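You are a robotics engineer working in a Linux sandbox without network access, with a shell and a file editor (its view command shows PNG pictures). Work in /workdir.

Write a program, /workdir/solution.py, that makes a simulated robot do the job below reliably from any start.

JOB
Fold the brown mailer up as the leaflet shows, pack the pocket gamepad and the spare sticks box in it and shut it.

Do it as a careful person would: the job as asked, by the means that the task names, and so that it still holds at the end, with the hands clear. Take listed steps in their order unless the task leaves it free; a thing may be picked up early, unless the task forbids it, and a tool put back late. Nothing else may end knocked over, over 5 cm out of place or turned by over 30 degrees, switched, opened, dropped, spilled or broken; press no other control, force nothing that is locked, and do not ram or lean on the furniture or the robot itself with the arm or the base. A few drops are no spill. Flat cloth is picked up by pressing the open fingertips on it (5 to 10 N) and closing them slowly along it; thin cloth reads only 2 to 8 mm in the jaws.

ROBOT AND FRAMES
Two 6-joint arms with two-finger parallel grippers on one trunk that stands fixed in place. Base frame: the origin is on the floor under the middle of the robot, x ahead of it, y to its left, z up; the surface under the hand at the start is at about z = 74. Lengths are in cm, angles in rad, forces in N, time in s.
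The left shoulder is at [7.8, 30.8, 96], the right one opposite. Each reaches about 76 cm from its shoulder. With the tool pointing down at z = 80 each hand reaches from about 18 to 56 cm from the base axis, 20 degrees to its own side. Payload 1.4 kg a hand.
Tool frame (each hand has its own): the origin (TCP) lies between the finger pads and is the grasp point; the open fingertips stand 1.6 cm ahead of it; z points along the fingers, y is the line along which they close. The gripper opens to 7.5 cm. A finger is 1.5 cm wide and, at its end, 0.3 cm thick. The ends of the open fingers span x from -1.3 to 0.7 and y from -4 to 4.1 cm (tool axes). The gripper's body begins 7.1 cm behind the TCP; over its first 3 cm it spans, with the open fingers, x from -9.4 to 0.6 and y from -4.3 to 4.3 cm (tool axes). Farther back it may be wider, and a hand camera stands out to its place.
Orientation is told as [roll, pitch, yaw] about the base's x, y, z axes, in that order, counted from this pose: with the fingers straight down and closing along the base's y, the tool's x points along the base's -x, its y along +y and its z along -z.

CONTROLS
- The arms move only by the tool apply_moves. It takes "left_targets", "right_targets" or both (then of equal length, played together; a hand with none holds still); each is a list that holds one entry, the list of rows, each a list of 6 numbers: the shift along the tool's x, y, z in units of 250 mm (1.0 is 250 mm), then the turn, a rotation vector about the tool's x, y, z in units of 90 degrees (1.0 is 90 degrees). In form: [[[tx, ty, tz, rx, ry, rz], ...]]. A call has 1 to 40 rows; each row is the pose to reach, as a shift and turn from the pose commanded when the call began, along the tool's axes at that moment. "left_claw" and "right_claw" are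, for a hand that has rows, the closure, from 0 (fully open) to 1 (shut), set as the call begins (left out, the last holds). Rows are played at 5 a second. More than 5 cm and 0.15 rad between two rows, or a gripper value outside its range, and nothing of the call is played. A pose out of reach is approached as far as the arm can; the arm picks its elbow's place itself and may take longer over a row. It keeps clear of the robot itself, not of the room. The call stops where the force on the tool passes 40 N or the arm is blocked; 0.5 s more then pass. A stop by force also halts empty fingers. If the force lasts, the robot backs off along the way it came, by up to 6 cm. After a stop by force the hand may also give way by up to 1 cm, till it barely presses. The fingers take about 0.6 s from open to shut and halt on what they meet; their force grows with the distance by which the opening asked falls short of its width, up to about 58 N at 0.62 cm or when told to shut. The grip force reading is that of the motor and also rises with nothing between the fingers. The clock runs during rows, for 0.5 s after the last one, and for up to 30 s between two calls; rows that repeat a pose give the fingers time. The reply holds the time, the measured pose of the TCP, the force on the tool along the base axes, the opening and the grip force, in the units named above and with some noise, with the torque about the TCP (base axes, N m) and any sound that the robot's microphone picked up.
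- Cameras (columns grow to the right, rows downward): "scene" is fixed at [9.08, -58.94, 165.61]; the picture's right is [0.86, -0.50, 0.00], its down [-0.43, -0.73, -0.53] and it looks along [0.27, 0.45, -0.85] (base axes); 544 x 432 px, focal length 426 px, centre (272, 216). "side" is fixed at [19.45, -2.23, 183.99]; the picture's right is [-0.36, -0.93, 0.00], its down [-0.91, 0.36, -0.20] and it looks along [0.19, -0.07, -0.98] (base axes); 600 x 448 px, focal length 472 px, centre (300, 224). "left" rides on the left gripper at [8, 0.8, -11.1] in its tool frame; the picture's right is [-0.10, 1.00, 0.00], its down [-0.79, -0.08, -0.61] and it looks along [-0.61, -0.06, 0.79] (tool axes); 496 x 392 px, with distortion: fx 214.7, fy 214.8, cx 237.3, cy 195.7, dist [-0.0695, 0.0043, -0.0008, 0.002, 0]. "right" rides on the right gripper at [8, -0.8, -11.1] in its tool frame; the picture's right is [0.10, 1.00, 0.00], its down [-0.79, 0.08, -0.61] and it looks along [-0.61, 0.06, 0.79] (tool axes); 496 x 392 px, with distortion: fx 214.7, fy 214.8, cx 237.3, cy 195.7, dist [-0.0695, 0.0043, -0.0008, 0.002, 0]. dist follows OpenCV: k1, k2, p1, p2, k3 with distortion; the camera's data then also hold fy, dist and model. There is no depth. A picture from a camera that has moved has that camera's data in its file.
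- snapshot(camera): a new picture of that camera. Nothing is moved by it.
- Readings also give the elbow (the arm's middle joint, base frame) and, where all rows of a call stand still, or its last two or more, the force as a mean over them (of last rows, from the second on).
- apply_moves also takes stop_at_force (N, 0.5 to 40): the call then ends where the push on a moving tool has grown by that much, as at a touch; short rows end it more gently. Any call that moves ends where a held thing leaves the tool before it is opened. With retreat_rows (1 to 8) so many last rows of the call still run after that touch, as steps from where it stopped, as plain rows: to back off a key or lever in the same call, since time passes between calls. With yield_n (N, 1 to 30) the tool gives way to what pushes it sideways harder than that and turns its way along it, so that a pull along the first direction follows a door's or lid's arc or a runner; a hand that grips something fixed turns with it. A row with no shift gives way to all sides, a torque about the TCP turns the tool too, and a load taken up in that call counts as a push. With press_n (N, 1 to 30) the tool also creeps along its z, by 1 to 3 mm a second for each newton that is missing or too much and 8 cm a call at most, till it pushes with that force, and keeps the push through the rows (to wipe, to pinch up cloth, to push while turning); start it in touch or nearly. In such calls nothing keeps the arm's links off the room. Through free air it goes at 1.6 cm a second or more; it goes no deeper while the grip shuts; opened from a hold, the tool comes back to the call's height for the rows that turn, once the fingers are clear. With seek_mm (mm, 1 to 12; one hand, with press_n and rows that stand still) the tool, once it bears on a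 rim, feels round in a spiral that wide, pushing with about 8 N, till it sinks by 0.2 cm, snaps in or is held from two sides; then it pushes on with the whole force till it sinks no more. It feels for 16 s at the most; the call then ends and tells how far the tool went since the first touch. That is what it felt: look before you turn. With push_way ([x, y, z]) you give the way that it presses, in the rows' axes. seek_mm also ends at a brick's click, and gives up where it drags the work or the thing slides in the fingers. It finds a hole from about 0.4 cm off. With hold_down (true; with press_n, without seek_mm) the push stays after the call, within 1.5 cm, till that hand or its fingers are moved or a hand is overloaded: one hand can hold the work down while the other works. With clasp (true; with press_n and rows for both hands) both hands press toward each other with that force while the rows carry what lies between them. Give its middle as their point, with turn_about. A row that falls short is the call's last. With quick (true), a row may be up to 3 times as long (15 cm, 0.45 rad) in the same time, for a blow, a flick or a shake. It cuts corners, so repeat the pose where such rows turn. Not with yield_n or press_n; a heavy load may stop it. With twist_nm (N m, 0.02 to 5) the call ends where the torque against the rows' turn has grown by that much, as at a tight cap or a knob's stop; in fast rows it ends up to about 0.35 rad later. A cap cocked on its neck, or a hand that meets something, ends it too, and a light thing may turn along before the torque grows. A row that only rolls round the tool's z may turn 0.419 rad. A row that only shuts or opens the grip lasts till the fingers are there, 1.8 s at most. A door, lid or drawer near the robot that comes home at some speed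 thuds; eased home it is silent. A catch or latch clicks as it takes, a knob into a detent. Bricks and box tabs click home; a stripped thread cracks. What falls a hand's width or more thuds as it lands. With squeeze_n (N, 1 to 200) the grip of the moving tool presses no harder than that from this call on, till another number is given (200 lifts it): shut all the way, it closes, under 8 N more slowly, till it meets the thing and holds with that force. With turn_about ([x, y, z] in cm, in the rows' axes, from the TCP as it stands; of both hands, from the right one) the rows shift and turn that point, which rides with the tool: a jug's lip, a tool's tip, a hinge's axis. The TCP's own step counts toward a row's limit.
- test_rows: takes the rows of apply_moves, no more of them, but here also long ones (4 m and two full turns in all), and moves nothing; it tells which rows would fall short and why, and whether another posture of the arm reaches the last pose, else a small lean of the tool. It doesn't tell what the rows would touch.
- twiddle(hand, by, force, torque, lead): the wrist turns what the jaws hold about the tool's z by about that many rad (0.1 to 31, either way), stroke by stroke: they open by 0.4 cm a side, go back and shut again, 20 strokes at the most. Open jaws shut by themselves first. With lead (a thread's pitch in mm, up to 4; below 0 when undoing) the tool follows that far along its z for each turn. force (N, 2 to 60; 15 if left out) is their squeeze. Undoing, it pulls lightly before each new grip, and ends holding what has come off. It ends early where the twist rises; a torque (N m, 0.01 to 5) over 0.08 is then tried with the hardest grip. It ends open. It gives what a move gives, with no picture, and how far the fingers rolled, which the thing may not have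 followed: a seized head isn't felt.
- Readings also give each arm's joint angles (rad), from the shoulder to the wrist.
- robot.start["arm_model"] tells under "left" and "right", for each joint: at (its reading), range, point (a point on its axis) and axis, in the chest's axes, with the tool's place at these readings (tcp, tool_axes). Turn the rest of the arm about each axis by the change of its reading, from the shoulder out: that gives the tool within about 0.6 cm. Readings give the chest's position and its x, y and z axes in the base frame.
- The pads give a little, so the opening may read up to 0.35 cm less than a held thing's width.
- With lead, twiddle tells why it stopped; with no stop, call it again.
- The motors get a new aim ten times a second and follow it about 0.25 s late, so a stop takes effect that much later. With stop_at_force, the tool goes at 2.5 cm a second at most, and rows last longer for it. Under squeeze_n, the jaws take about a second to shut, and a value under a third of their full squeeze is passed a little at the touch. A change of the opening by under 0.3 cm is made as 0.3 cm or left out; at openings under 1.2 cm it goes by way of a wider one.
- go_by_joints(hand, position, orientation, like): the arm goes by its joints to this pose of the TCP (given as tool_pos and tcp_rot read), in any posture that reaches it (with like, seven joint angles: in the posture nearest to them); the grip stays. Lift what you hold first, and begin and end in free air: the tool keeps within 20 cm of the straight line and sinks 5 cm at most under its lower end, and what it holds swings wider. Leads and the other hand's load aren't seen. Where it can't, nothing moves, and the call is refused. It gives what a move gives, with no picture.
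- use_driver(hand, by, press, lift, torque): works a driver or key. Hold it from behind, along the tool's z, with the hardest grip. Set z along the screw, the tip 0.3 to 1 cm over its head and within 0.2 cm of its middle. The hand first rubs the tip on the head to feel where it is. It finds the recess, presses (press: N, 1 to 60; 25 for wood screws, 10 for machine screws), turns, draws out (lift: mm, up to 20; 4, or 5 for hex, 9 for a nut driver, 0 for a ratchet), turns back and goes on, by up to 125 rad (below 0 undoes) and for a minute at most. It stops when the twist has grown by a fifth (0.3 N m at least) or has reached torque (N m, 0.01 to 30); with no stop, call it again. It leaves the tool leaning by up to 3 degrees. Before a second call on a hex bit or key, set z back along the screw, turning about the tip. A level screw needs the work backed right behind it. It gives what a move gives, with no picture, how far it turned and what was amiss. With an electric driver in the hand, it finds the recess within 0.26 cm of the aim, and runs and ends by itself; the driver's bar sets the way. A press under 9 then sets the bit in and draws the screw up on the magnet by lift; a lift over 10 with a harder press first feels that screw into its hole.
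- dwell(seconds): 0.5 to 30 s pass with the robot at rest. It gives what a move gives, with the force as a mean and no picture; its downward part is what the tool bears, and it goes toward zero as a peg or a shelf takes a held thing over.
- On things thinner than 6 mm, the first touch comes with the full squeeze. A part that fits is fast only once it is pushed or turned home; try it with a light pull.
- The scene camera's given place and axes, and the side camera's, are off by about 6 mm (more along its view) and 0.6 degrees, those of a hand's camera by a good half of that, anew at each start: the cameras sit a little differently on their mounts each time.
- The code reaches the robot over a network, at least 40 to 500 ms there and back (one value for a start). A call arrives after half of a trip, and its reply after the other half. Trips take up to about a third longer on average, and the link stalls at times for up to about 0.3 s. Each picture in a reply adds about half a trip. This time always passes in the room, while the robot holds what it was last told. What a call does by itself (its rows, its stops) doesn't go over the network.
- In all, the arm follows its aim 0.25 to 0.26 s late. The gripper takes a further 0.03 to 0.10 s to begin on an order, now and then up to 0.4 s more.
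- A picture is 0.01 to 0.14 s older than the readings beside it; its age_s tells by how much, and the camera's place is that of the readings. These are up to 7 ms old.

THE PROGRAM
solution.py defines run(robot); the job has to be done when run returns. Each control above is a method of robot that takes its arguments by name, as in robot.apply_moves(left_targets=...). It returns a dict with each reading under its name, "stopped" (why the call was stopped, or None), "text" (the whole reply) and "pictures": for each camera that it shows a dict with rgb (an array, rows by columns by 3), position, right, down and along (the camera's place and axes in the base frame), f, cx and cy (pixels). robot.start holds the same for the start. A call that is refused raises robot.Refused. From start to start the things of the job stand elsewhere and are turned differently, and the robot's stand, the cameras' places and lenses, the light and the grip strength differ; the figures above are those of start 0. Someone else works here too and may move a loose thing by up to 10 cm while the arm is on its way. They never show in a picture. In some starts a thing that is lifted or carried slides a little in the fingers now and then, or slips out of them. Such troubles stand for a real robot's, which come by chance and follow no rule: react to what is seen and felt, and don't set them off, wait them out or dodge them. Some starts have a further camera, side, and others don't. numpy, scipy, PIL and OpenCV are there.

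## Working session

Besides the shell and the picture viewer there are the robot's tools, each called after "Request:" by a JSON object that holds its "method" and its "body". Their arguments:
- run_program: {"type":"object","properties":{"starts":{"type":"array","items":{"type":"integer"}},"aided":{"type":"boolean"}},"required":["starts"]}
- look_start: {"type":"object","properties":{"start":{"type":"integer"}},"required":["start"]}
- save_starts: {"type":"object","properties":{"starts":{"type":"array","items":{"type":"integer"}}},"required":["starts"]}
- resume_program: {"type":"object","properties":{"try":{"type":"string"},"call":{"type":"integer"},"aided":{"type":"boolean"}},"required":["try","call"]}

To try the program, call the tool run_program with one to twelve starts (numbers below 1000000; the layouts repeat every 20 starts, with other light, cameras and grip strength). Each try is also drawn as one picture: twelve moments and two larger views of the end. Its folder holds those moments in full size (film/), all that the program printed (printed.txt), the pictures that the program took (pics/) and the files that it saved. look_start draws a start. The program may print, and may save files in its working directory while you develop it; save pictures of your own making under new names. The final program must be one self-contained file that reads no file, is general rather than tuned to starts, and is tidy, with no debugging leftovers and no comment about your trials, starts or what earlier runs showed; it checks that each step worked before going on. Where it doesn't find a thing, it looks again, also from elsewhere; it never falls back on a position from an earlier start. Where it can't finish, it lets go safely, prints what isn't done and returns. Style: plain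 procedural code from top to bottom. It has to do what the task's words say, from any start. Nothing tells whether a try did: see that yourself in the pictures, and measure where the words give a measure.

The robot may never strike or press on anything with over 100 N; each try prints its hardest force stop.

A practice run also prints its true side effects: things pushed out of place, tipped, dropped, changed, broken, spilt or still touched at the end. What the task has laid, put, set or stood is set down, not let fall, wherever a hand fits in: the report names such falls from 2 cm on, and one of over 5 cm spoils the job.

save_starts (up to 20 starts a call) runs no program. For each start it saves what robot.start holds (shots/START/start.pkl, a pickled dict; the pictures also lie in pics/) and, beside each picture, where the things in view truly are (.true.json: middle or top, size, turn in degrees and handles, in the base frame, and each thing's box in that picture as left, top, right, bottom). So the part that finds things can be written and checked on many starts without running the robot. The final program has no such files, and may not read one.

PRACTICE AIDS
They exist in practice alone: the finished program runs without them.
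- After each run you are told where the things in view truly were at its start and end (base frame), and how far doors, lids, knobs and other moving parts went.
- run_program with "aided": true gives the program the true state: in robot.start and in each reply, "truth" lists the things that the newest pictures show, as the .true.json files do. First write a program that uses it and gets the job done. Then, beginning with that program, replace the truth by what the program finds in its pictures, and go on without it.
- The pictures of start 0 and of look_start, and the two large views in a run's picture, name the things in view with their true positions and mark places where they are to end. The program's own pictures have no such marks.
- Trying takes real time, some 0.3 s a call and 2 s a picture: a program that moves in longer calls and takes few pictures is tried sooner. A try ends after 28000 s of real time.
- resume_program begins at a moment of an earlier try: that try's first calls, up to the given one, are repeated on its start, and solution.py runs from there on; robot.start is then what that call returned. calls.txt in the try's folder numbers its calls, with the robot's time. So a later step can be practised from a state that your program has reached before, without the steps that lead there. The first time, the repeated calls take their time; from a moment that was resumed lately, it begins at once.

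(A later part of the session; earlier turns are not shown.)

Request:
{"method": "run_program", "body": {"starts": [20,29,25,37,36,22,27,35], "aided": true}}

```text
start 20: the program ran to its end; ended at 956 s after 522 calls; force stops 0; side effects: none; picture: runs/074_start20/film.png
truly, at the start (base frame, cm): brown mailer middle [34.0, -6.4, 74.1], turned -78.0 degrees; pocket gamepad middle [46.7, 14.8, 74.8], turned -161.0 degrees; brown mailer inside top [34.4, -6.3, 74.3], turned -78.0 degrees; spare sticks box middle [49.3, -37.7, 75.0], turned -107.0 degrees; brown mailer right front ear middle [28.0, -20.0, 74.1], turned to -0.0 degrees (shut 90.0, open 0.0); brown mailer right outer wall middle [36.6, -19.2, 74.1], turned to -0.0 degrees (shut 90.0, open 0.0); brown mailer front wall middle [25.4, -8.2, 74.1], turned to 0.0 degrees (shut 90.0, open 0.0); brown mailer right wall top middle [37.4, -22.6, 74.1], turned to 0.0 degrees (shut 90.0, open 0.0); brown mailer right inner wall middle [38.1, -25.9, 74.1], turned to 0.0 degrees (shut 90.0, open 0.0); brown mailer right back ear middle [44.9, -16.4, 74.1], turned to 0.0 degrees (shut 90.0, open 0.0); brown mailer back wall middle [42.6, -4.6, 74.1], turned to -0.0 degrees (shut 90.0, open 0.0); brown mailer left front ear middle [23.0, 3.5, 74.1], turned to -0.0 degrees (shut 90.0, open 0.0); brown mailer left outer wall middle [31.3, 6.3, 74.1], turned to -0.0 degrees (shut 90.0, open 0.0); brown mailer right lid wing middle [53.3, -13.6, 74.1], turned to 0.0 degrees (shut 90.0, open 0.0); brown mailer left inner wall middle [29.9, 13.1, 74.1], turned to 0.0 degrees (shut 90.0, open 0.0); brown mailer lid middle [51.0, -2.8, 74.1], turned to -0.0 degrees (shut 90.0, open 0.0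)
truly, at the end (base frame, cm): brown mailer middle [38.8, -4.8, 74.1], turned -90.0 degrees; pocket gamepad middle [40.2, -4.3, 75.1], turned 89.0 degrees; brown mailer inside top [39.2, -4.8, 74.3], turned -90.0 degrees; spare sticks box middle [39.9, -5.9, 77.0], turned -94.0 degrees; brown mailer right wall top middle [38.8, -14.3, 80.5], turned to 81.9 degrees (shut 90.0, open 0.0); brown mailer left wall top middle [38.9, 4.7, 80.5], turned to 81.2 degrees (shut 90.0, open 0.0); brown mailer right outer wall middle [38.8, -14.7, 77.3], turned to 89.6 degrees (shut 90.0, open 0.0); brown mailer right front ear middle [35.6, -14.3, 77.2], turned to 89.5 degrees (shut 90.0, open 0.0); brown mailer right inner wall middle [38.8, -14.0, 77.4], turned to 97.4 degrees (shut 90.0, open 0.0); brown mailer right lid wing middle [38.9, -13.5, 77.9], turned to 91.4 degrees (shut 90.0, open 0.0); brown mailer right back ear middle [41.9, -14.4, 77.1], turned to 89.5 degrees (shut 90.0, open 0.0); brown mailer left outer wall middle [38.9, 5.0, 77.3], turned to 89.6 degrees (shut 90.0, open 0.0); brown mailer left front ear middle [35.7, 4.7, 77.2], turned to 89.5 degrees (shut 90.0, open 0.0); brown mailer left inner wall middle [38.9, 4.3, 77.5], turned to 98.0 degrees (shut 90.0, open 0.0); brown mailer left lid wing middle [39.0, 3.8, 77.9], turned to 91.3 degrees (shut 90.0, open 0.0); brown mailer left back ear middle [42.0, 4.7, 77.1], turned to 89.5 degrees (shut 90.0, open 0.0)
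truly, parts that move: brown mailer right front ear turns from 90 (shut) to 0 (open) degrees: -0 at the start, -27.9 to 149.7 on the way, 89.5 at the end; brown mailer right outer wall turns from 90 (shut) to 0 (open) degrees: -0 at the start, -0 to 90.4 on the way, 89.6 at the end; brown mailer front wall turns from 90 (shut) to 0 (open) degrees: 0 at the start, 0 to 147.2 on the way, 89.2 at the end; brown mailer right wall top turns from 90 (shut) to 0 (open) degrees: 0 at the start, 0 to 99 on the way, 81.9 at the end; brown mailer right inner wall turns from 90 (shut) to 0 (open) degrees: 0 at the start, -0.1 to 109 on the way, 97.4 at the end; brown mailer right back ear turns from 90 (shut) to 0 (open) degrees: 0 at the start, -0.8 to 152 on the way, 89.5 at the end; brown mailer back wall turns from 90 (shut) to 0 (open) degrees: -0 at the start, -0 to 92.8 on the way, 91.1 at the end; brown mailer left front ear turns from 90 (shut) to 0 (open) degrees: -0 at the start, -27.9 to 151 on the way, 89.5 at the end
stage 3 bring the mailer within reach took 2
lift the back wall: out of reach, approached as far as the arm can: row 15 (row 15: the arm would meet the robot's body; short by 0.3 cm and 0.017 rad); trying again
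stage 4 re-placed
stage 4 lift the back wall took 3
stage 6 bring the mailer within reach took 2
stage 7 lift the front wall took 2
stage 12 latch the left side wall took 2
The mailer is folded, packed and shut.

start 29: the program ran to its end; ended at 853 s after 508 calls; force stops 1, the hardest at 40 N; side effects: none; picture: runs/074_start29/film.png
truly, at the start (base frame, cm): brown mailer middle [33.0, -2.5, 74.1], turned -67.0 degrees; pocket gamepad middle [54.3, 24.2, 74.8], turned 72.0 degrees; brown mailer inside top [33.3, -2.4, 74.3], turned -67.0 degrees; spare sticks box middle [53.6, -34.3, 75.0], turned -108.0 degrees; battery cell middle [51.3, -49.4, 74.9], turned -90.0 degrees; battery cell middle [55.3, -49.4, 74.9], turned -90.0 degrees; lower shell middle [53.0, -67.0, 75.8], turned -90.0 degrees; inner parts tray middle [56.5, -49.4, 74.4], turned -90.0 degrees; speaker middle [58.7, -49.4, 74.9], turned -90.0 degrees; brown mailer left inner wall middle [25.2, 15.8, 74.1], turned to 0.0 degrees (shut 90.0, open 0.0); rumble motor middle [62.1, -52.0, 75.4], turned -90.0 degrees; brown mailer left wall top middle [26.6, 12.7, 74.1], turned to 0.0 degrees (shut 90.0, open 0.0); rumble motor middle [62.1, -46.8, 75.4], turned -90.0 degrees; brown mailer left back ear middle [36.3, 11.9, 74.1], turned to 0.0 degrees (shut 90.0, open 0.0); brown mailer left lid wing middle [44.8, 14.4, 74.1], turned to 0.0 degrees (shut 90.0, open 0.0); direction pad middle [51.7, -81.9, 75.4], turned -90.0 degrees
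truly, at the end (base frame, cm): brown mailer middle [36.9, -2.6, 74.1], turned -90.0 degrees; pocket gamepad middle [38.0, -1.9, 75.1], turned 92.0 degrees; brown mailer inside top [37.3, -2.6, 74.3], turned -90.0 degrees; spare sticks box middle [38.1, -3.4, 77.0], turned 90.0 degrees; brown mailer right wall top middle [36.9, -12.1, 80.5], turned to 81.1 degrees (shut 90.0, open 0.0); brown mailer left wall top middle [37.0, 6.9, 80.5], turned to 85.5 degrees (shut 90.0, open 0.0); brown mailer right outer wall middle [36.9, -12.4, 77.3], turned to 89.6 degrees (shut 90.0, open 0.0); brown mailer right front ear middle [33.7, -12.1, 77.2], turned to 89.5 degrees (shut 90.0, open 0.0); brown mailer right inner wall middle [36.9, -11.7, 77.5], turned to 98.2 degrees (shut 90.0, open 0.0); brown mailer right lid wing middle [37.0, -11.3, 77.9], turned to 90.8 degrees (shut 90.0, open 0.0); brown mailer left outer wall middle [37.0, 7.3, 77.3], turned to 89.6 degrees (shut 90.0, open 0.0); brown mailer left front ear middle [33.8, 6.9, 77.2], turned to 89.5 degrees (shut 90.0, open 0.0); brown mailer right back ear middle [40.0, -12.1, 77.1], turned to 89.5 degrees (shut 90.0, open 0.0); brown mailer left inner wall middle [37.0, 6.5, 77.4], turned to 93.8 degrees (shut 90.0, open 0.0); brown mailer left lid wing middle [37.1, 6.1, 77.9], turned to 90.4 degrees (shut 90.0, open 0.0); brown mailer left back ear middle [40.1, 6.9, 77.1], turned to 89.5 degrees (shut 90.0, open 0.0)
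truly, parts that move: brown mailer left inner wall turns from 90 (shut) to 0 (open) degrees: 0 at the start, 0 to 111.8 on the way, 93.8 at the end; brown mailer left wall top turns from 90 (shut) to 0 (open) degrees: 0 at the start, -0.8 to 90.7 on the way, 85.5 at the end; brown mailer left back ear turns from 90 (shut) to 0 (open) degrees: 0 at the start, -6.4 to 155.9 on the way, 89.5 at the end; brown mailer left lid wing turns from 90 (shut) to 0 (open) degrees: 0 at the start, -8.9 to 166.1 on the way, 90.4 at the end; brown mailer left outer wall turns from 90 (shut) to 0 (open) degrees: -0 at the start, -0.1 to 90.4 on the way, 89.6 at the end; brown mailer left front ear turns from 90 (shut) to 0 (open) degrees: -0 at the start, -27.9 to 141.5 on the way, 89.5 at the end; brown mailer back wall turns from 90 (shut) to 0 (open) degrees: -0 at the start, -0 to 92.9 on the way, 91.2 at the end; brown mailer lid turns from 90 (shut) to 0 (open) degrees: -0 at the start, -36.3 to 91.3 on the way, 91.2 at the end
stage 3 bring the mailer within reach took 2
lift the back wall: stopped in row 17 (right hand): the force on the tool passed its limit at 40 N (the readings are from after the stop); the commanded pose is now the measured one; trying again
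stage 4 lift the back wall took 2
stage 6 bring the mailer within reach took 2
stage 7 lift the front wall took 2
latch the left side wall: out of reach, approached as far as the arm can: row 5 (row 5: the arm would meet the robot's body; short by 0.5 cm and 0.017 rad); trying again
stage 12 latch the left side wall took 3
The mailer is folded, packed and shut.

start 25: the program ran to its end; ended at 991 s after 491 calls; force stops 2, the hardest at 40 N; side effects: none; picture: runs/074_start25/film.png
truly, at the start (base frame, cm): brown mailer middle [34.6, -3.9, 74.1], turned -81.0 degrees; pocket gamepad middle [52.9, 24.1, 74.8], turned 139.0 degrees; brown mailer inside top [35.0, -3.8, 74.3], turned -81.0 degrees; spare sticks box middle [51.3, -30.2, 75.0], turned -90.0 degrees; battery cell middle [51.3, -49.4, 74.9], turned -90.0 degrees; brown mailer right inner wall middle [37.6, -23.6, 74.1], turned to 0.0 degrees (shut 90.0, open 0.0); brown mailer left inner wall middle [31.7, 15.8, 74.1], turned to 0.0 degrees (shut 90.0, open 0.0); battery cell middle [55.3, -49.4, 74.9], turned -90.0 degrees; brown mailer right wall top middle [37.1, -20.2, 74.1], turned to 0.0 degrees (shut 90.0, open 0.0); brown mailer right front ear middle [27.8, -17.0, 74.1], turned to -0.0 degrees (shut 90.0, open 0.0); inner parts tray middle [56.5, -49.4, 74.4], turned -90.0 degrees; lower shell middle [53.0, -67.0, 75.8], turned -90.0 degrees; speaker middle [58.7, -49.4, 74.9], turned -90.0 degrees; brown mailer left wall top middle [32.2, 12.4, 74.1], turned to 0.0 degrees (shut 90.0, open 0.0); brown mailer right outer wall middle [36.6, -16.7, 74.1], turned to -0.0 degrees (shut 90.0, open 0.0); duster middle [65.5, 25.7, 76.1], its own corners [[62.4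, 22.1, 74.1], [69.0, 16.8, 74.1], [60.4, 20.6, 74.1], [72.3, 29.4, 74.1]], 18% lying open
truly, at the end (base frame, cm): brown mailer middle [39.7, -2.9, 74.1], turned -88.0 degrees; pocket gamepad middle [40.8, -2.4, 75.1], turned 93.0 degrees; brown mailer inside top [40.1, -2.9, 74.3], turned -88.0 degrees; spare sticks box middle [40.7, -3.6, 76.9], turned -87.0 degrees; brown mailer left wall top middle [39.5, 6.6, 80.5], turned to 81.0 degrees (shut 90.0, open 0.0); brown mailer right wall top middle [40.0, -12.4, 80.5], turned to 82.5 degrees (shut 90.0, open 0.0); brown mailer left outer wall middle [39.5, 7.0, 77.3], turned to 89.6 degrees (shut 90.0, open 0.0); brown mailer left front ear middle [36.3, 6.5, 77.2], turned to 89.5 degrees (shut 90.0, open 0.0); brown mailer left inner wall middle [39.5, 6.3, 77.5], turned to 98.2 degrees (shut 90.0, open 0.0); brown mailer left lid wing middle [39.6, 5.7, 77.9], turned to 92.8 degrees (shut 90.0, open 0.0); brown mailer right outer wall middle [40.0, -12.7, 77.3], turned to 89.6 degrees (shut 90.0, open 0.0); brown mailer left back ear middle [42.6, 6.7, 77.1], turned to 89.5 degrees (shut 90.0, open 0.0); brown mailer right front ear middle [36.8, -12.5, 77.2], turned to 89.5 degrees (shut 90.0, open 0.0); brown mailer right inner wall middle [40.0, -12.0, 77.4], turned to 96.8 degrees (shut 90.0, open 0.0); brown mailer right lid wing middle [40.1, -11.5, 77.9], turned to 92.4 degrees (shut 90.0, open 0.0); brown mailer right back ear middle [43.1, -12.3, 77.1], turned to 89.5 degrees (shut 90.0, open 0.0)
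truly, parts that move: brown mailer right inner wall turns from 90 (shut) to 0 (open) degrees: 0 at the start, -0.1 to 107 on the way, 96.8 at the end; brown mailer left inner wall turns from 90 (shut) to 0 (open) degrees: 0 at the start, -0.1 to 113.1 on the way, 98.2 at the end; brown mailer right wall top turns from 90 (shut) to 0 (open) degrees: 0 at the start, 0 to 99.4 on the way, 82.5 at the end; brown mailer right front ear turns from 90 (shut) to 0 (open) degrees: -0 at the start, -30.1 to 150.3 on the way, 89.5 at the end; brown mailer left wall top turns from 90 (shut) to 0 (open) degrees: 0 at the start, -0.8 to 92.4 on the way, 81 at the end; brown mailer right outer wall turns from 90 (shut) to 0 (open) degrees: -0 at the start, -0 to 90.4 on the way, 89.6 at the end; brown mailer front wall turns from 90 (shut) to 0 (open) degrees: 0 at the start, 0 to 147.8 on the way, 89.3 at the end; brown mailer right back ear turns from 90 (shut) to 0 (open) degrees: 0 at the start, -6.7 to 152 on the way, 89.5 at the end
stage 3 bring the mailer within reach took 2
stage 6 bring the mailer within reach took 2
lift the front wall: stopped in row 19 (right hand): the force on the tool passed its limit at 40 N (the readings are from after the stop); the commanded pose is now the measured one; trying again
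stage 7 lift the front wall took 3
stage 10 fold the right ears in took 2
latch the right side wall: stopped in row 3 (right hand): the force on the tool passed its limit at 40 N (the readings are from after the stop); the commanded pose is now the measured one; trying again
stage 13 latch the right side wall took 2
The mailer is folded, packed and shut.

start 37: the program ran to its end; ended at 821 s after 486 calls; force stops 1, the hardest at 40 N; side effects: none; picture: runs/074_start37/film.png
truly, at the start (base frame, cm): brown mailer middle [28.5, 13.4, 74.1], turned -89.0 degrees; pocket gamepad middle [48.2, 31.8, 74.8], turned 142.0 degrees; brown mailer inside top [28.9, 13.4, 74.3], turned -89.0 degrees; spare sticks box middle [47.9, -12.1, 75.0], turned -92.0 degrees; battery cell middle [46.3, -34.4, 74.9], turned -90.0 degrees; battery cell middle [50.3, -34.4, 74.9], turned -90.0 degrees; lower shell middle [48.0, -52.0, 75.8], turned -90.0 degrees; inner parts tray middle [51.5, -34.4, 74.4], turned -90.0 degrees; speaker middle [53.7, -34.4, 74.9], turned -90.0 degrees; brown mailer left inner wall middle [28.2, 33.4, 74.1], turned to 0.0 degrees (shut 90.0, open 0.0); rumble motor middle [57.1, -37.0, 75.4], turned -90.0 degrees; rumble motor middle [57.1, -31.8, 75.4], turned -90.0 degrees; brown mailer left wall top middle [28.3, 29.9, 74.1], turned to 0.0 degrees (shut 90.0, open 0.0); direction pad middle [46.7, -66.9, 75.4], turned -90.0 degrees; brown mailer left front ear middle [19.7, 25.3, 74.1], turned to -0.0 degrees (shut 90.0, open 0.0); brown mailer left outer wall middle [28.3, 26.4, 74.1], turned to -0.0 degrees (shut 90.0, open 0.0)
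truly, at the end (base frame, cm): brown mailer middle [39.8, 5.2, 74.1], turned -86.0 degrees; pocket gamepad middle [41.0, 6.1, 75.1], turned 94.0 degrees; brown mailer inside top [40.2, 5.2, 74.3], turned -86.0 degrees; spare sticks box middle [41.2, 4.3, 77.0], turned -89.0 degrees; brown mailer left wall top middle [39.1, 14.7, 80.5], turned to 81.9 degrees (shut 90.0, open 0.0); brown mailer right wall top middle [40.4, -4.3, 80.5], turned to 81.7 degrees (shut 90.0, open 0.0); brown mailer left outer wall middle [39.1, 15.0, 77.3], turned to 89.6 degrees (shut 90.0, open 0.0); brown mailer left front ear middle [35.9, 14.5, 77.2], turned to 89.5 degrees (shut 90.0, open 0.0); brown mailer left inner wall middle [39.2, 14.3, 77.4], turned to 97.4 degrees (shut 90.0, open 0.0); brown mailer right outer wall middle [40.4, -4.6, 77.3], turned to 89.6 degrees (shut 90.0, open 0.0); brown mailer left lid wing middle [39.3, 13.8, 77.9], turned to 91.9 degrees (shut 90.0, open 0.0); brown mailer right front ear middle [37.2, -4.5, 77.2], turned to 89.5 degrees (shut 90.0, open 0.0); brown mailer right inner wall middle [40.4, -3.9, 77.5], turned to 97.6 degrees (shut 90.0, open 0.0); brown mailer right lid wing middle [40.4, -3.4, 77.9], turned to 91.0 degrees (shut 90.0, open 0.0); brown mailer left back ear middle [42.2, 14.9, 77.1], turned to 89.5 degrees (shut 90.0, open 0.0); brown mailer right back ear middle [43.5, -4.1, 77.1], turned to 89.5 degrees (shut 90.0, open 0.0)
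truly, parts that move: brown mailer left inner wall turns from 90 (shut) to 0 (open) degrees: 0 at the start, -0.1 to 108.5 on the way, 97.4 at the end; brown mailer left wall top turns from 90 (shut) to 0 (open) degrees: 0 at the start, 0 to 97.6 on the way, 81.9 at the end; brown mailer left front ear turns from 90 (shut) to 0 (open) degrees: -0 at the start, -28.6 to 146.4 on the way, 89.5 at the end; brown mailer left outer wall turns from 90 (shut) to 0 (open) degrees: -0 at the start, -0 to 90.7 on the way, 89.6 at the end; brown mailer right inner wall turns from 90 (shut) to 0 (open) degrees: 0 at the start, -0.1 to 110.8 on the way, 97.6 at the end; brown mailer right wall top turns from 90 (shut) to 0 (open) degrees: 0 at the start, -0.8 to 99 on the way, 81.7 at the end; brown mailer right outer wall turns from 90 (shut) to 0 (open) degrees: -0 at the start, -0 to 90.4 on the way, 89.6 at the end; brown mailer right back ear turns from 90 (shut) to 0 (open) degrees: 0 at the start, -6.1 to 152.7 on the way, 89.5 at the end
lift the front wall: stopped in row 4 (left hand): the force on the tool passed its limit at 40 N (the readings are from after the stop); the commanded pose is now the measured one; trying again
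stage 7 lift the front wall took 3
stage 13 latch the right side wall took 2
The mailer is folded, packed and shut.

start 36: the program ran to its end; ended at 650 s after 436 calls; force stops 0; side effects: none; picture: runs/074_start36/film.png
truly, at the start (base frame, cm): brown mailer middle [42.1, 11.4, 74.1], turned -109.0 degrees; pocket gamepad middle [57.1, 39.0, 74.8], turned -34.0 degrees; brown mailer inside top [42.5, 11.3, 74.3], turned -109.0 degrees; spare sticks box middle [58.4, -20.0, 75.0], turned -87.0 degrees; battery cell middle [56.3, -39.4, 74.9], turned -90.0 degrees; brown mailer left front ear middle [37.9, 25.6, 74.1], turned to -0.0 degrees (shut 90.0, open 0.0); battery cell middle [60.3, -39.4, 74.9], turned -90.0 degrees; brown mailer left inner wall middle [48.7, 30.2, 74.1], turned to 0.0 degrees (shut 90.0, open 0.0); inner parts tray middle [61.5, -39.4, 74.4], turned -90.0 degrees; lower shell middle [58.1, -57.0, 75.8], turned -90.0 degrees; brown mailer left wall top middle [47.6, 27.0, 74.1], turned to 0.0 degrees (shut 90.0, open 0.0); speaker middle [63.7, -39.4, 74.9], turned -90.0 degrees; brown mailer right inner wall middle [35.5, -7.4, 74.1], turned to 0.0 degrees (shut 90.0, open 0.0); brown mailer left outer wall middle [46.4, 23.7, 74.1], turned to -0.0 degrees (shut 90.0, open 0.0)
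truly, at the end (base frame, cm): brown mailer middle [38.3, 2.4, 74.1], turned -88.0 degrees; pocket gamepad middle [39.7, 3.2, 75.1], turned -88.0 degrees; brown mailer inside top [38.7, 2.4, 74.3], turned -88.0 degrees; spare sticks box middle [58.4, -20.0, 75.0], turned -87.0 degrees; brown mailer left lid wing middle [43.6, 13.6, 86.0], turned to 0.7 degrees (shut 90.0, open 0.0); brown mailer right lid wing middle [44.4, -8.4, 86.0], turned to -1.4 degrees (shut 90.0, open 0.0); brown mailer left wall top middle [38.0, 11.9, 80.5], turned to 81.1 degrees (shut 90.0, open 0.0); brown mailer right wall top middle [38.6, -7.1, 80.5], turned to 81.5 degrees (shut 90.0, open 0.0); brown mailer left outer wall middle [38.0, 12.3, 77.3], turned to 89.6 degrees (shut 90.0, open 0.0); brown mailer left front ear middle [34.8, 11.8, 77.2], turned to 89.5 degrees (shut 90.0, open 0.0); brown mailer left inner wall middle [38.0, 11.6, 77.5], turned to 98.2 degrees (shut 90.0, open 0.0); brown mailer right outer wall middle [38.6, -7.4, 77.3], turned to 89.6 degrees (shut 90.0, open 0.0); brown mailer left back ear middle [41.1, 12.0, 77.2], turned to 89.5 degrees (shut 90.0, open 0.0); brown mailer right front ear middle [35.4, -7.2, 77.2], turned to 89.5 degrees (shut 90.0, open 0.0); brown mailer right inner wall middle [38.6, -6.7, 77.5], turned to 97.8 degrees (shut 90.0, open 0.0); brown mailer right back ear middle [41.8, -7.0, 77.2], turned to 89.5 degrees (shut 90.0, open 0.0)
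truly, parts that move: brown mailer left front ear turns from 90 (shut) to 0 (open) degrees: -0 at the start, -29.6 to 148.7 on the way, 89.5 at the end; brown mailer left inner wall turns from 90 (shut) to 0 (open) degrees: 0 at the start, -0.1 to 110.5 on the way, 98.2 at the end; brown mailer left wall top turns from 90 (shut) to 0 (open) degrees: 0 at the start, 0 to 98.3 on the way, 81.1 at the end; brown mailer right inner wall turns from 90 (shut) to 0 (open) degrees: 0 at the start, -0.1 to 103.4 on the way, 97.8 at the end; brown mailer left outer wall turns from 90 (shut) to 0 (open) degrees: -0 at the start, -0.1 to 90.5 on the way, 89.6 at the end; brown mailer right wall top turns from 90 (shut) to 0 (open) degrees: 0 at the start, -0.9 to 98.4 on the way, 81.5 at the end; brown mailer right outer wall turns from 90 (shut) to 0 (open) degrees: -0 at the start, -0.1 to 90.4 on the way, 89.6 at the end; brown mailer right front ear turns from 90 (shut) to 0 (open) degrees: -0 at the start, -29.6 to 149.7 on the way, 89.5 at the end
stage 3 bring the mailer within reach took 2
stage 6 bring the mailer within reach took 2
stage 7 lift the front wall took 2
pack the sticks box: the right hand can't reach [ 59. -20.  78.]; trying again
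pack the sticks box: the right hand can't reach [ 59. -20.  78.]; trying again
pack the sticks box: the right hand can't reach [ 59. -20.  78.]; trying again
pack the sticks box: the right hand can't reach [ 59. -20.  78.]; trying again
pack the sticks box: the right hand can't reach [ 59. -20.  78.]; trying again
pack the sticks box: the right hand can't reach [ 59. -20.  78.]; trying again
The job isn't done: couldn't pack the sticks box

start 22: the program ran to its end; ended at 848 s after 477 calls; force stops 0; side effects: none; picture: runs/074_start22/film.png
truly, at the start (base frame, cm): brown mailer middle [27.3, 9.7, 74.1], turned -103.0 degrees; pocket gamepad middle [41.6, 34.6, 74.8], turned 82.0 degrees; brown mailer inside top [27.6, 9.6, 74.3], turned -103.0 degrees; spare sticks box middle [40.7, -21.1, 75.0], turned -69.0 degrees; brown mailer right back ear middle [33.1, -3.9, 74.1], turned to 0.0 degrees (shut 90.0, open 0.0); brown mailer right wall top middle [23.7, -6.4, 74.1], turned to 0.0 degrees (shut 90.0, open 0.0); brown mailer right outer wall middle [24.4, -3.0, 74.1], turned to -0.0 degrees (shut 90.0, open 0.0); brown mailer right lid wing middle [41.9, -4.8, 74.1], turned to 0.0 degrees (shut 90.0, open 0.0); brown mailer right inner wall middle [22.9, -9.7, 74.1], turned to 0.0 degrees (shut 90.0, open 0.0); brown mailer left outer wall middle [30.1, 22.4, 74.1], turned to -0.0 degrees (shut 90.0, open 0.0); brown mailer left wall top middle [30.8, 25.8, 74.1], turned to 0.0 degrees (shut 90.0, open 0.0); brown mailer left back ear middle [38.3, 19.5, 74.1], turned to 0.0 degrees (shut 90.0, open 0.0); brown mailer back wall middle [35.9, 7.8, 74.1], turned to -0.0 degrees (shut 90.0, open 0.0); brown mailer left inner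 wall middle [31.6, 29.1, 74.1], turned to 0.0 degrees (shut 90.0, open 0.0); brown mailer lid middle [44.3, 5.9, 74.1], turned to -0.0 degrees (shut 90.0, open 0.0); brown mailer left front ear middle [21.4, 23.3, 74.1], turned to -0.0 degrees (shut 90.0, open 0.0)
truly, at the end (base frame, cm): brown mailer middle [39.1, 3.0, 74.1], turned -87.0 degrees; pocket gamepad middle [40.3, 3.5, 75.1], turned 93.0 degrees; brown mailer inside top [39.5, 3.0, 74.3], turned -87.0 degrees; brown mailer left wall top middle [38.6, 12.5, 80.5], turned to 82.5 degrees (shut 90.0, open 0.0); brown mailer right wall top middle [39.6, -6.5, 80.5], turned to 81.8 degrees (shut 90.0, open 0.0); brown mailer left outer wall middle [38.5, 12.8, 77.3], turned to 89.6 degrees (shut 90.0, open 0.0); brown mailer left inner wall middle [38.6, 12.1, 77.4], turned to 96.8 degrees (shut 90.0, open 0.0); brown mailer left lid wing middle [38.7, 11.6, 77.9], turned to 92.0 degrees (shut 90.0, open 0.0); brown mailer left front ear middle [35.4, 12.3, 77.2], turned to 89.5 degrees (shut 90.0, open 0.0); brown mailer left back ear middle [41.6, 12.6, 77.1], turned to 89.5 degrees (shut 90.0, open 0.0); brown mailer right outer wall middle [39.7, -6.9, 77.3], turned to 89.6 degrees (shut 90.0, open 0.0); brown mailer right front ear middle [36.5, -6.7, 77.2], turned to 89.5 degrees (shut 90.0, open 0.0); brown mailer right inner wall middle [39.6, -6.2, 77.4], turned to 97.5 degrees (shut 90.0, open 0.0); brown mailer right lid wing middle [39.7, -5.5, 77.9], turned to 95.5 degrees (shut 90.0, open 0.0); brown mailer right back ear middle [42.7, -6.4, 77.1], turned to 89.5 degrees (shut 90.0, open 0.0); battery cell middle [41.3, -39.4, 74.9], turned -90.0 degrees
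truly, parts that move: brown mailer right back ear turns from 90 (shut) to 0 (open) degrees: 0 at the start, -5.8 to 153.4 on the way, 89.5 at the end; brown mailer right wall top turns from 90 (shut) to 0 (open) degrees: 0 at the start, -0.8 to 99.3 on the way, 81.8 at the end; brown mailer right outer wall turns from 90 (shut) to 0 (open) degrees: -0 at the start, -0 to 90.4 on the way, 89.6 at the end; brown mailer right lid wing turns from 90 (shut) to 0 (open) degrees: 0 at the start, -1.7 to 169.4 on the way, 95.5 at the end; brown mailer right inner wall turns from 90 (shut) to 0 (open) degrees: 0 at the start, 0 to 110 on the way, 97.5 at the end; brown mailer left outer wall turns from 90 (shut) to 0 (open) degrees: -0 at the start, -0 to 90.5 on the way, 89.6 at the end; brown mailer left wall top turns from 90 (shut) to 0 (open) degrees: 0 at the start, 0 to 98.5 on the way, 82.5 at the end; brown mailer left back ear turns from 90 (shut) to 0 (open) degrees: 0 at the start, -0.9 to 153.9 on the way, 89.5 at the end
stage 6 bring the mailer within reach took 2
stage 7 lift the front wall took 2
stage 10 fold the right ears in took 2
stage 17 fold the lid's right wing took 2
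The mailer is folded, packed and shut.

start 27: the program ran to its end; ended at 819 s after 453 calls; force stops 1, the hardest at 40 N; side effects: none; picture: runs/074_start27/film.png
truly, at the start (base frame, cm): brown mailer middle [24.5, 4.5, 74.1], turned -96.0 degrees; pocket gamepad middle [39.0, 28.8, 74.8], turned -94.0 degrees; brown mailer inside top [24.9, 4.5, 74.3], turned -96.0 degrees; spare sticks box middle [42.5, -26.8, 75.0], turned -122.0 degrees; brown mailer right back ear middle [31.7, -8.4, 74.1], turned to 0.0 degrees (shut 90.0, open 0.0); brown mailer right lid wing middle [40.6, -8.4, 74.1], turned to 0.0 degrees (shut 90.0, open 0.0); brown mailer right outer wall middle [23.0, -8.4, 74.1], turned to -0.0 degrees (shut 90.0, open 0.0); brown mailer right wall top middle [22.6, -11.8, 74.1], turned to 0.0 degrees (shut 90.0, open 0.0); brown mailer back wall middle [33.2, 3.5, 74.1], turned to -0.0 degrees (shut 90.0, open 0.0); brown mailer right inner wall middle [22.2, -15.2, 74.1], turned to 0.0 degrees (shut 90.0, open 0.0); brown mailer lid middle [41.8, 2.6, 74.1], turned to -0.0 degrees (shut 90.0, open 0.0); brown mailer right front ear middle [14.5, -6.4, 74.1], turned to -0.0 degrees (shut 90.0, open 0.0); brown mailer left outer wall middle [26.0, 17.5, 74.1], turned to -0.0 degrees (shut 90.0, open 0.0); brown mailer left wall top middle [26.3, 20.9, 74.1], turned to 0.0 degrees (shut 90.0, open 0.0); brown mailer left back ear middle [34.4, 15.5, 74.1], turned to 0.0 degrees (shut 90.0, open 0.0); brown mailer tuck flap middle [50.0, 1.6, 74.1], turned to -0.0 degrees (shut 90.0, open 0.0)
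truly, at the end (base frame, cm): brown mailer middle [39.7, -1.6, 74.1], turned -91.0 degrees; pocket gamepad middle [41.0, -1.1, 75.1], turned -90.0 degrees; spare sticks box middle [40.7, -2.8, 77.0], turned -93.0 degrees; brown mailer right wall top middle [39.6, -11.1, 80.5], turned to 81.8 degrees (shut 90.0, open 0.0); brown mailer right outer wall middle [39.5, -11.5, 77.3], turned to 89.6 degrees (shut 90.0, open 0.0); brown mailer left wall top middle [39.8, 7.9, 80.5], turned to 81.6 degrees (shut 90.0, open 0.0); brown mailer right front ear middle [36.4, -11.1, 77.2], turned to 89.5 degrees (shut 90.0, open 0.0); brown mailer right inner wall middle [39.6, -10.8, 77.4], turned to 97.5 degrees (shut 90.0, open 0.0); brown mailer right lid wing middle [39.7, -10.3, 77.9], turned to 91.4 degrees (shut 90.0, open 0.0); brown mailer right back ear middle [42.6, -11.2, 77.1], turned to 89.5 degrees (shut 90.0, open 0.0); brown mailer left outer wall middle [39.9, 8.2, 77.3], turned to 89.6 degrees (shut 90.0, open 0.0); brown mailer left front ear middle [36.7, 7.9, 77.2], turned to 89.5 degrees (shut 90.0, open 0.0); brown mailer left inner wall middle [39.8, 7.5, 77.5], turned to 97.7 degrees (shut 90.0, open 0.0); brown mailer left lid wing middle [39.9, 7.0, 77.9], turned to 91.7 degrees (shut 90.0, open 0.0); brown mailer left back ear middle [42.9, 7.8, 77.1], turned to 89.5 degrees (shut 90.0, open 0.0); duster middle [55.5, 30.8, 76.1], its own corners [[52.3, 27.1, 74.1], [59.0, 21.8, 74.1], [50.4, 25.6, 74.1], [62.3, 34.4, 74.1]], 18% lying open
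truly, parts that move: brown mailer right back ear turns from 90 (shut) to 0 (open) degrees: 0 at the start, -6.6 to 152.8 on the way, 89.5 at the end; brown mailer right lid wing turns from 90 (shut) to 0 (open) degrees: 0 at the start, -2 to 166.5 on the way, 91.4 at the end; brown mailer right outer wall turns from 90 (shut) to 0 (open) degrees: -0 at the start, -0 to 90.4 on the way, 89.6 at the end; brown mailer right wall top turns from 90 (shut) to 0 (open) degrees: 0 at the start, 0 to 100.1 on the way, 81.8 at the end; brown mailer back wall turns from 90 (shut) to 0 (open) degrees: -0 at the start, -0 to 93.3 on the way, 91.1 at the end; brown mailer right inner wall turns from 90 (shut) to 0 (open) degrees: 0 at the start, 0 to 103.4 on the way, 97.5 at the end; brown mailer lid turns from 90 (shut) to 0 (open) degrees: -0 at the start, -35.1 to 91.4 on the way, 91.3 at the end; brown mailer right front ear turns from 90 (shut) to 0 (open) degrees: -0 at the start, -29 to 147.4 on the way, 89.5 at the end
lift the front wall: stopped in row 17 (right hand): the force on the tool passed its limit at 40 N (the readings are from after the stop); the commanded pose is now the measured one; trying again
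stage 7 lift the front wall took 3
The mailer is folded, packed and shut.

start 35: the program ran to its end; ended at 962 s after 482 calls; force stops 0; side effects: none; picture: runs/074_start35/film.png
truly, at the start (base frame, cm): brown mailer middle [28.4, -1.4, 74.1], turned -58.0 degrees; pocket gamepad middle [43.1, 25.2, 74.8], turned -94.0 degrees; brown mailer inside top [28.7, -1.2, 74.3], turned -58.0 degrees; spare sticks box middle [43.7, -27.6, 75.0], turned -105.0 degrees; brown mailer right front ear middle [27.3, -16.2, 74.1], turned to -0.0 degrees (shut 90.0, open 0.0); brown mailer right outer wall middle [35.2, -12.5, 74.1], turned to -0.0 degrees (shut 90.0, open 0.0); brown mailer right wall top middle [37.0, -15.5, 74.1], turned to 0.0 degrees (shut 90.0, open 0.0); brown mailer right inner wall middle [38.8, -18.4, 74.1], turned to 0.0 degrees (shut 90.0, open 0.0); brown mailer front wall middle [20.9, -6.0, 74.1], turned to 0.0 degrees (shut 90.0, open 0.0); brown mailer right back ear middle [42.0, -7.1, 74.1], turned to 0.0 degrees (shut 90.0, open 0.0); brown mailer back wall middle [35.9, 3.2, 74.1], turned to -0.0 degrees (shut 90.0, open 0.0); brown mailer right lid wing middle [49.0, -1.6, 74.1], turned to 0.0 degrees (shut 90.0, open 0.0); brown mailer left front ear middle [14.7, 4.2, 74.1], turned to -0.0 degrees (shut 90.0, open 0.0); brown mailer left outer wall middle [21.5, 9.6, 74.1], turned to -0.0 degrees (shut 90.0, open 0.0); brown mailer lid middle [43.2, 7.7, 74.1], turned to -0.0 degrees (shut 90.0, open 0.0); duster middle [55.5, 25.7, 76.1], its own corners [[52.4, 22.1, 74.1], [59.0, 16.8, 74.1], [50.4, 20.6, 74.1], [62.3, 29.4, 74.1]], 18% lying open
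truly, at the end (base frame, cm): brown mailer middle [37.2, -4.1, 74.1], turned -88.0 degrees; pocket gamepad middle [38.5, -3.5, 75.1], turned -86.0 degrees; brown mailer inside top [37.6, -4.1, 74.3], turned -88.0 degrees; spare sticks box middle [38.2, -5.1, 77.0], turned -86.0 degrees; brown mailer left wall top middle [36.9, 5.4, 80.5], turned to 81.3 degrees (shut 90.0, open 0.0); brown mailer right wall top middle [37.6, -13.7, 80.5], turned to 81.7 degrees (shut 90.0, open 0.0); brown mailer left outer wall middle [36.9, 5.7, 77.3], turned to 89.6 degrees (shut 90.0, open 0.0); brown mailer right outer wall middle [37.6, -14.0, 77.3], turned to 89.6 degrees (shut 90.0, open 0.0); brown mailer left inner wall middle [36.9, 5.0, 77.5], turned to 98.0 degrees (shut 90.0, open 0.0); brown mailer left lid wing middle [37.0, 4.5, 77.9], turned to 91.7 degrees (shut 90.0, open 0.0); brown mailer left back ear middle [40.0, 5.5, 77.1], turned to 89.5 degrees (shut 90.0, open 0.0); brown mailer left front ear middle [33.7, 5.3, 77.2], turned to 89.5 degrees (shut 90.0, open 0.0); brown mailer right inner wall middle [37.5, -13.3, 77.4], turned to 97.5 degrees (shut 90.0, open 0.0); brown mailer right lid wing middle [37.6, -12.7, 77.9], turned to 92.6 degrees (shut 90.0, open 0.0); brown mailer right front ear middle [34.4, -13.8, 77.2], turned to 89.5 degrees (shut 90.0, open 0.0); brown mailer right back ear middle [40.6, -13.5, 77.1], turned to 89.5 degrees (shut 90.0, open 0.0)
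truly, parts that move: brown mailer right front ear turns from 90 (shut) to 0 (open) degrees: -0 at the start, -29.8 to 148.7 on the way, 89.5 at the end; brown mailer right outer wall turns from 90 (shut) to 0 (open) degrees: -0 at the start, -0 to 90.4 on the way, 89.6 at the end; brown mailer right wall top turns from 90 (shut) to 0 (open) degrees: 0 at the start, 0 to 99 on the way, 81.7 at the end; brown mailer right inner wall turns from 90 (shut) to 0 (open) degrees: 0 at the start, 0 to 109.3 on the way, 97.5 at the end; brown mailer front wall turns from 90 (shut) to 0 (open) degrees: 0 at the start, 0 to 147.7 on the way, 89.2 at the end; brown mailer right back ear turns from 90 (shut) to 0 (open) degrees: 0 at the start, -6.2 to 152.5 on the way, 89.5 at the end; brown mailer back wall turns from 90 (shut) to 0 (open) degrees: -0 at the start, -0 to 92.9 on the way, 91.2 at the end; brown mailer right lid wing turns from 90 (shut) to 0 (open) degrees: 0 at the start, -1.2 to 167.6 on the way, 92.6 at the end
stage 3 bring the mailer within reach took 2
stage 6 bring the mailer within reach took 2
stage 7 lift the front wall took 2
stage 11 fold the left ears in took 2
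The mailer is folded, packed and shut.
```

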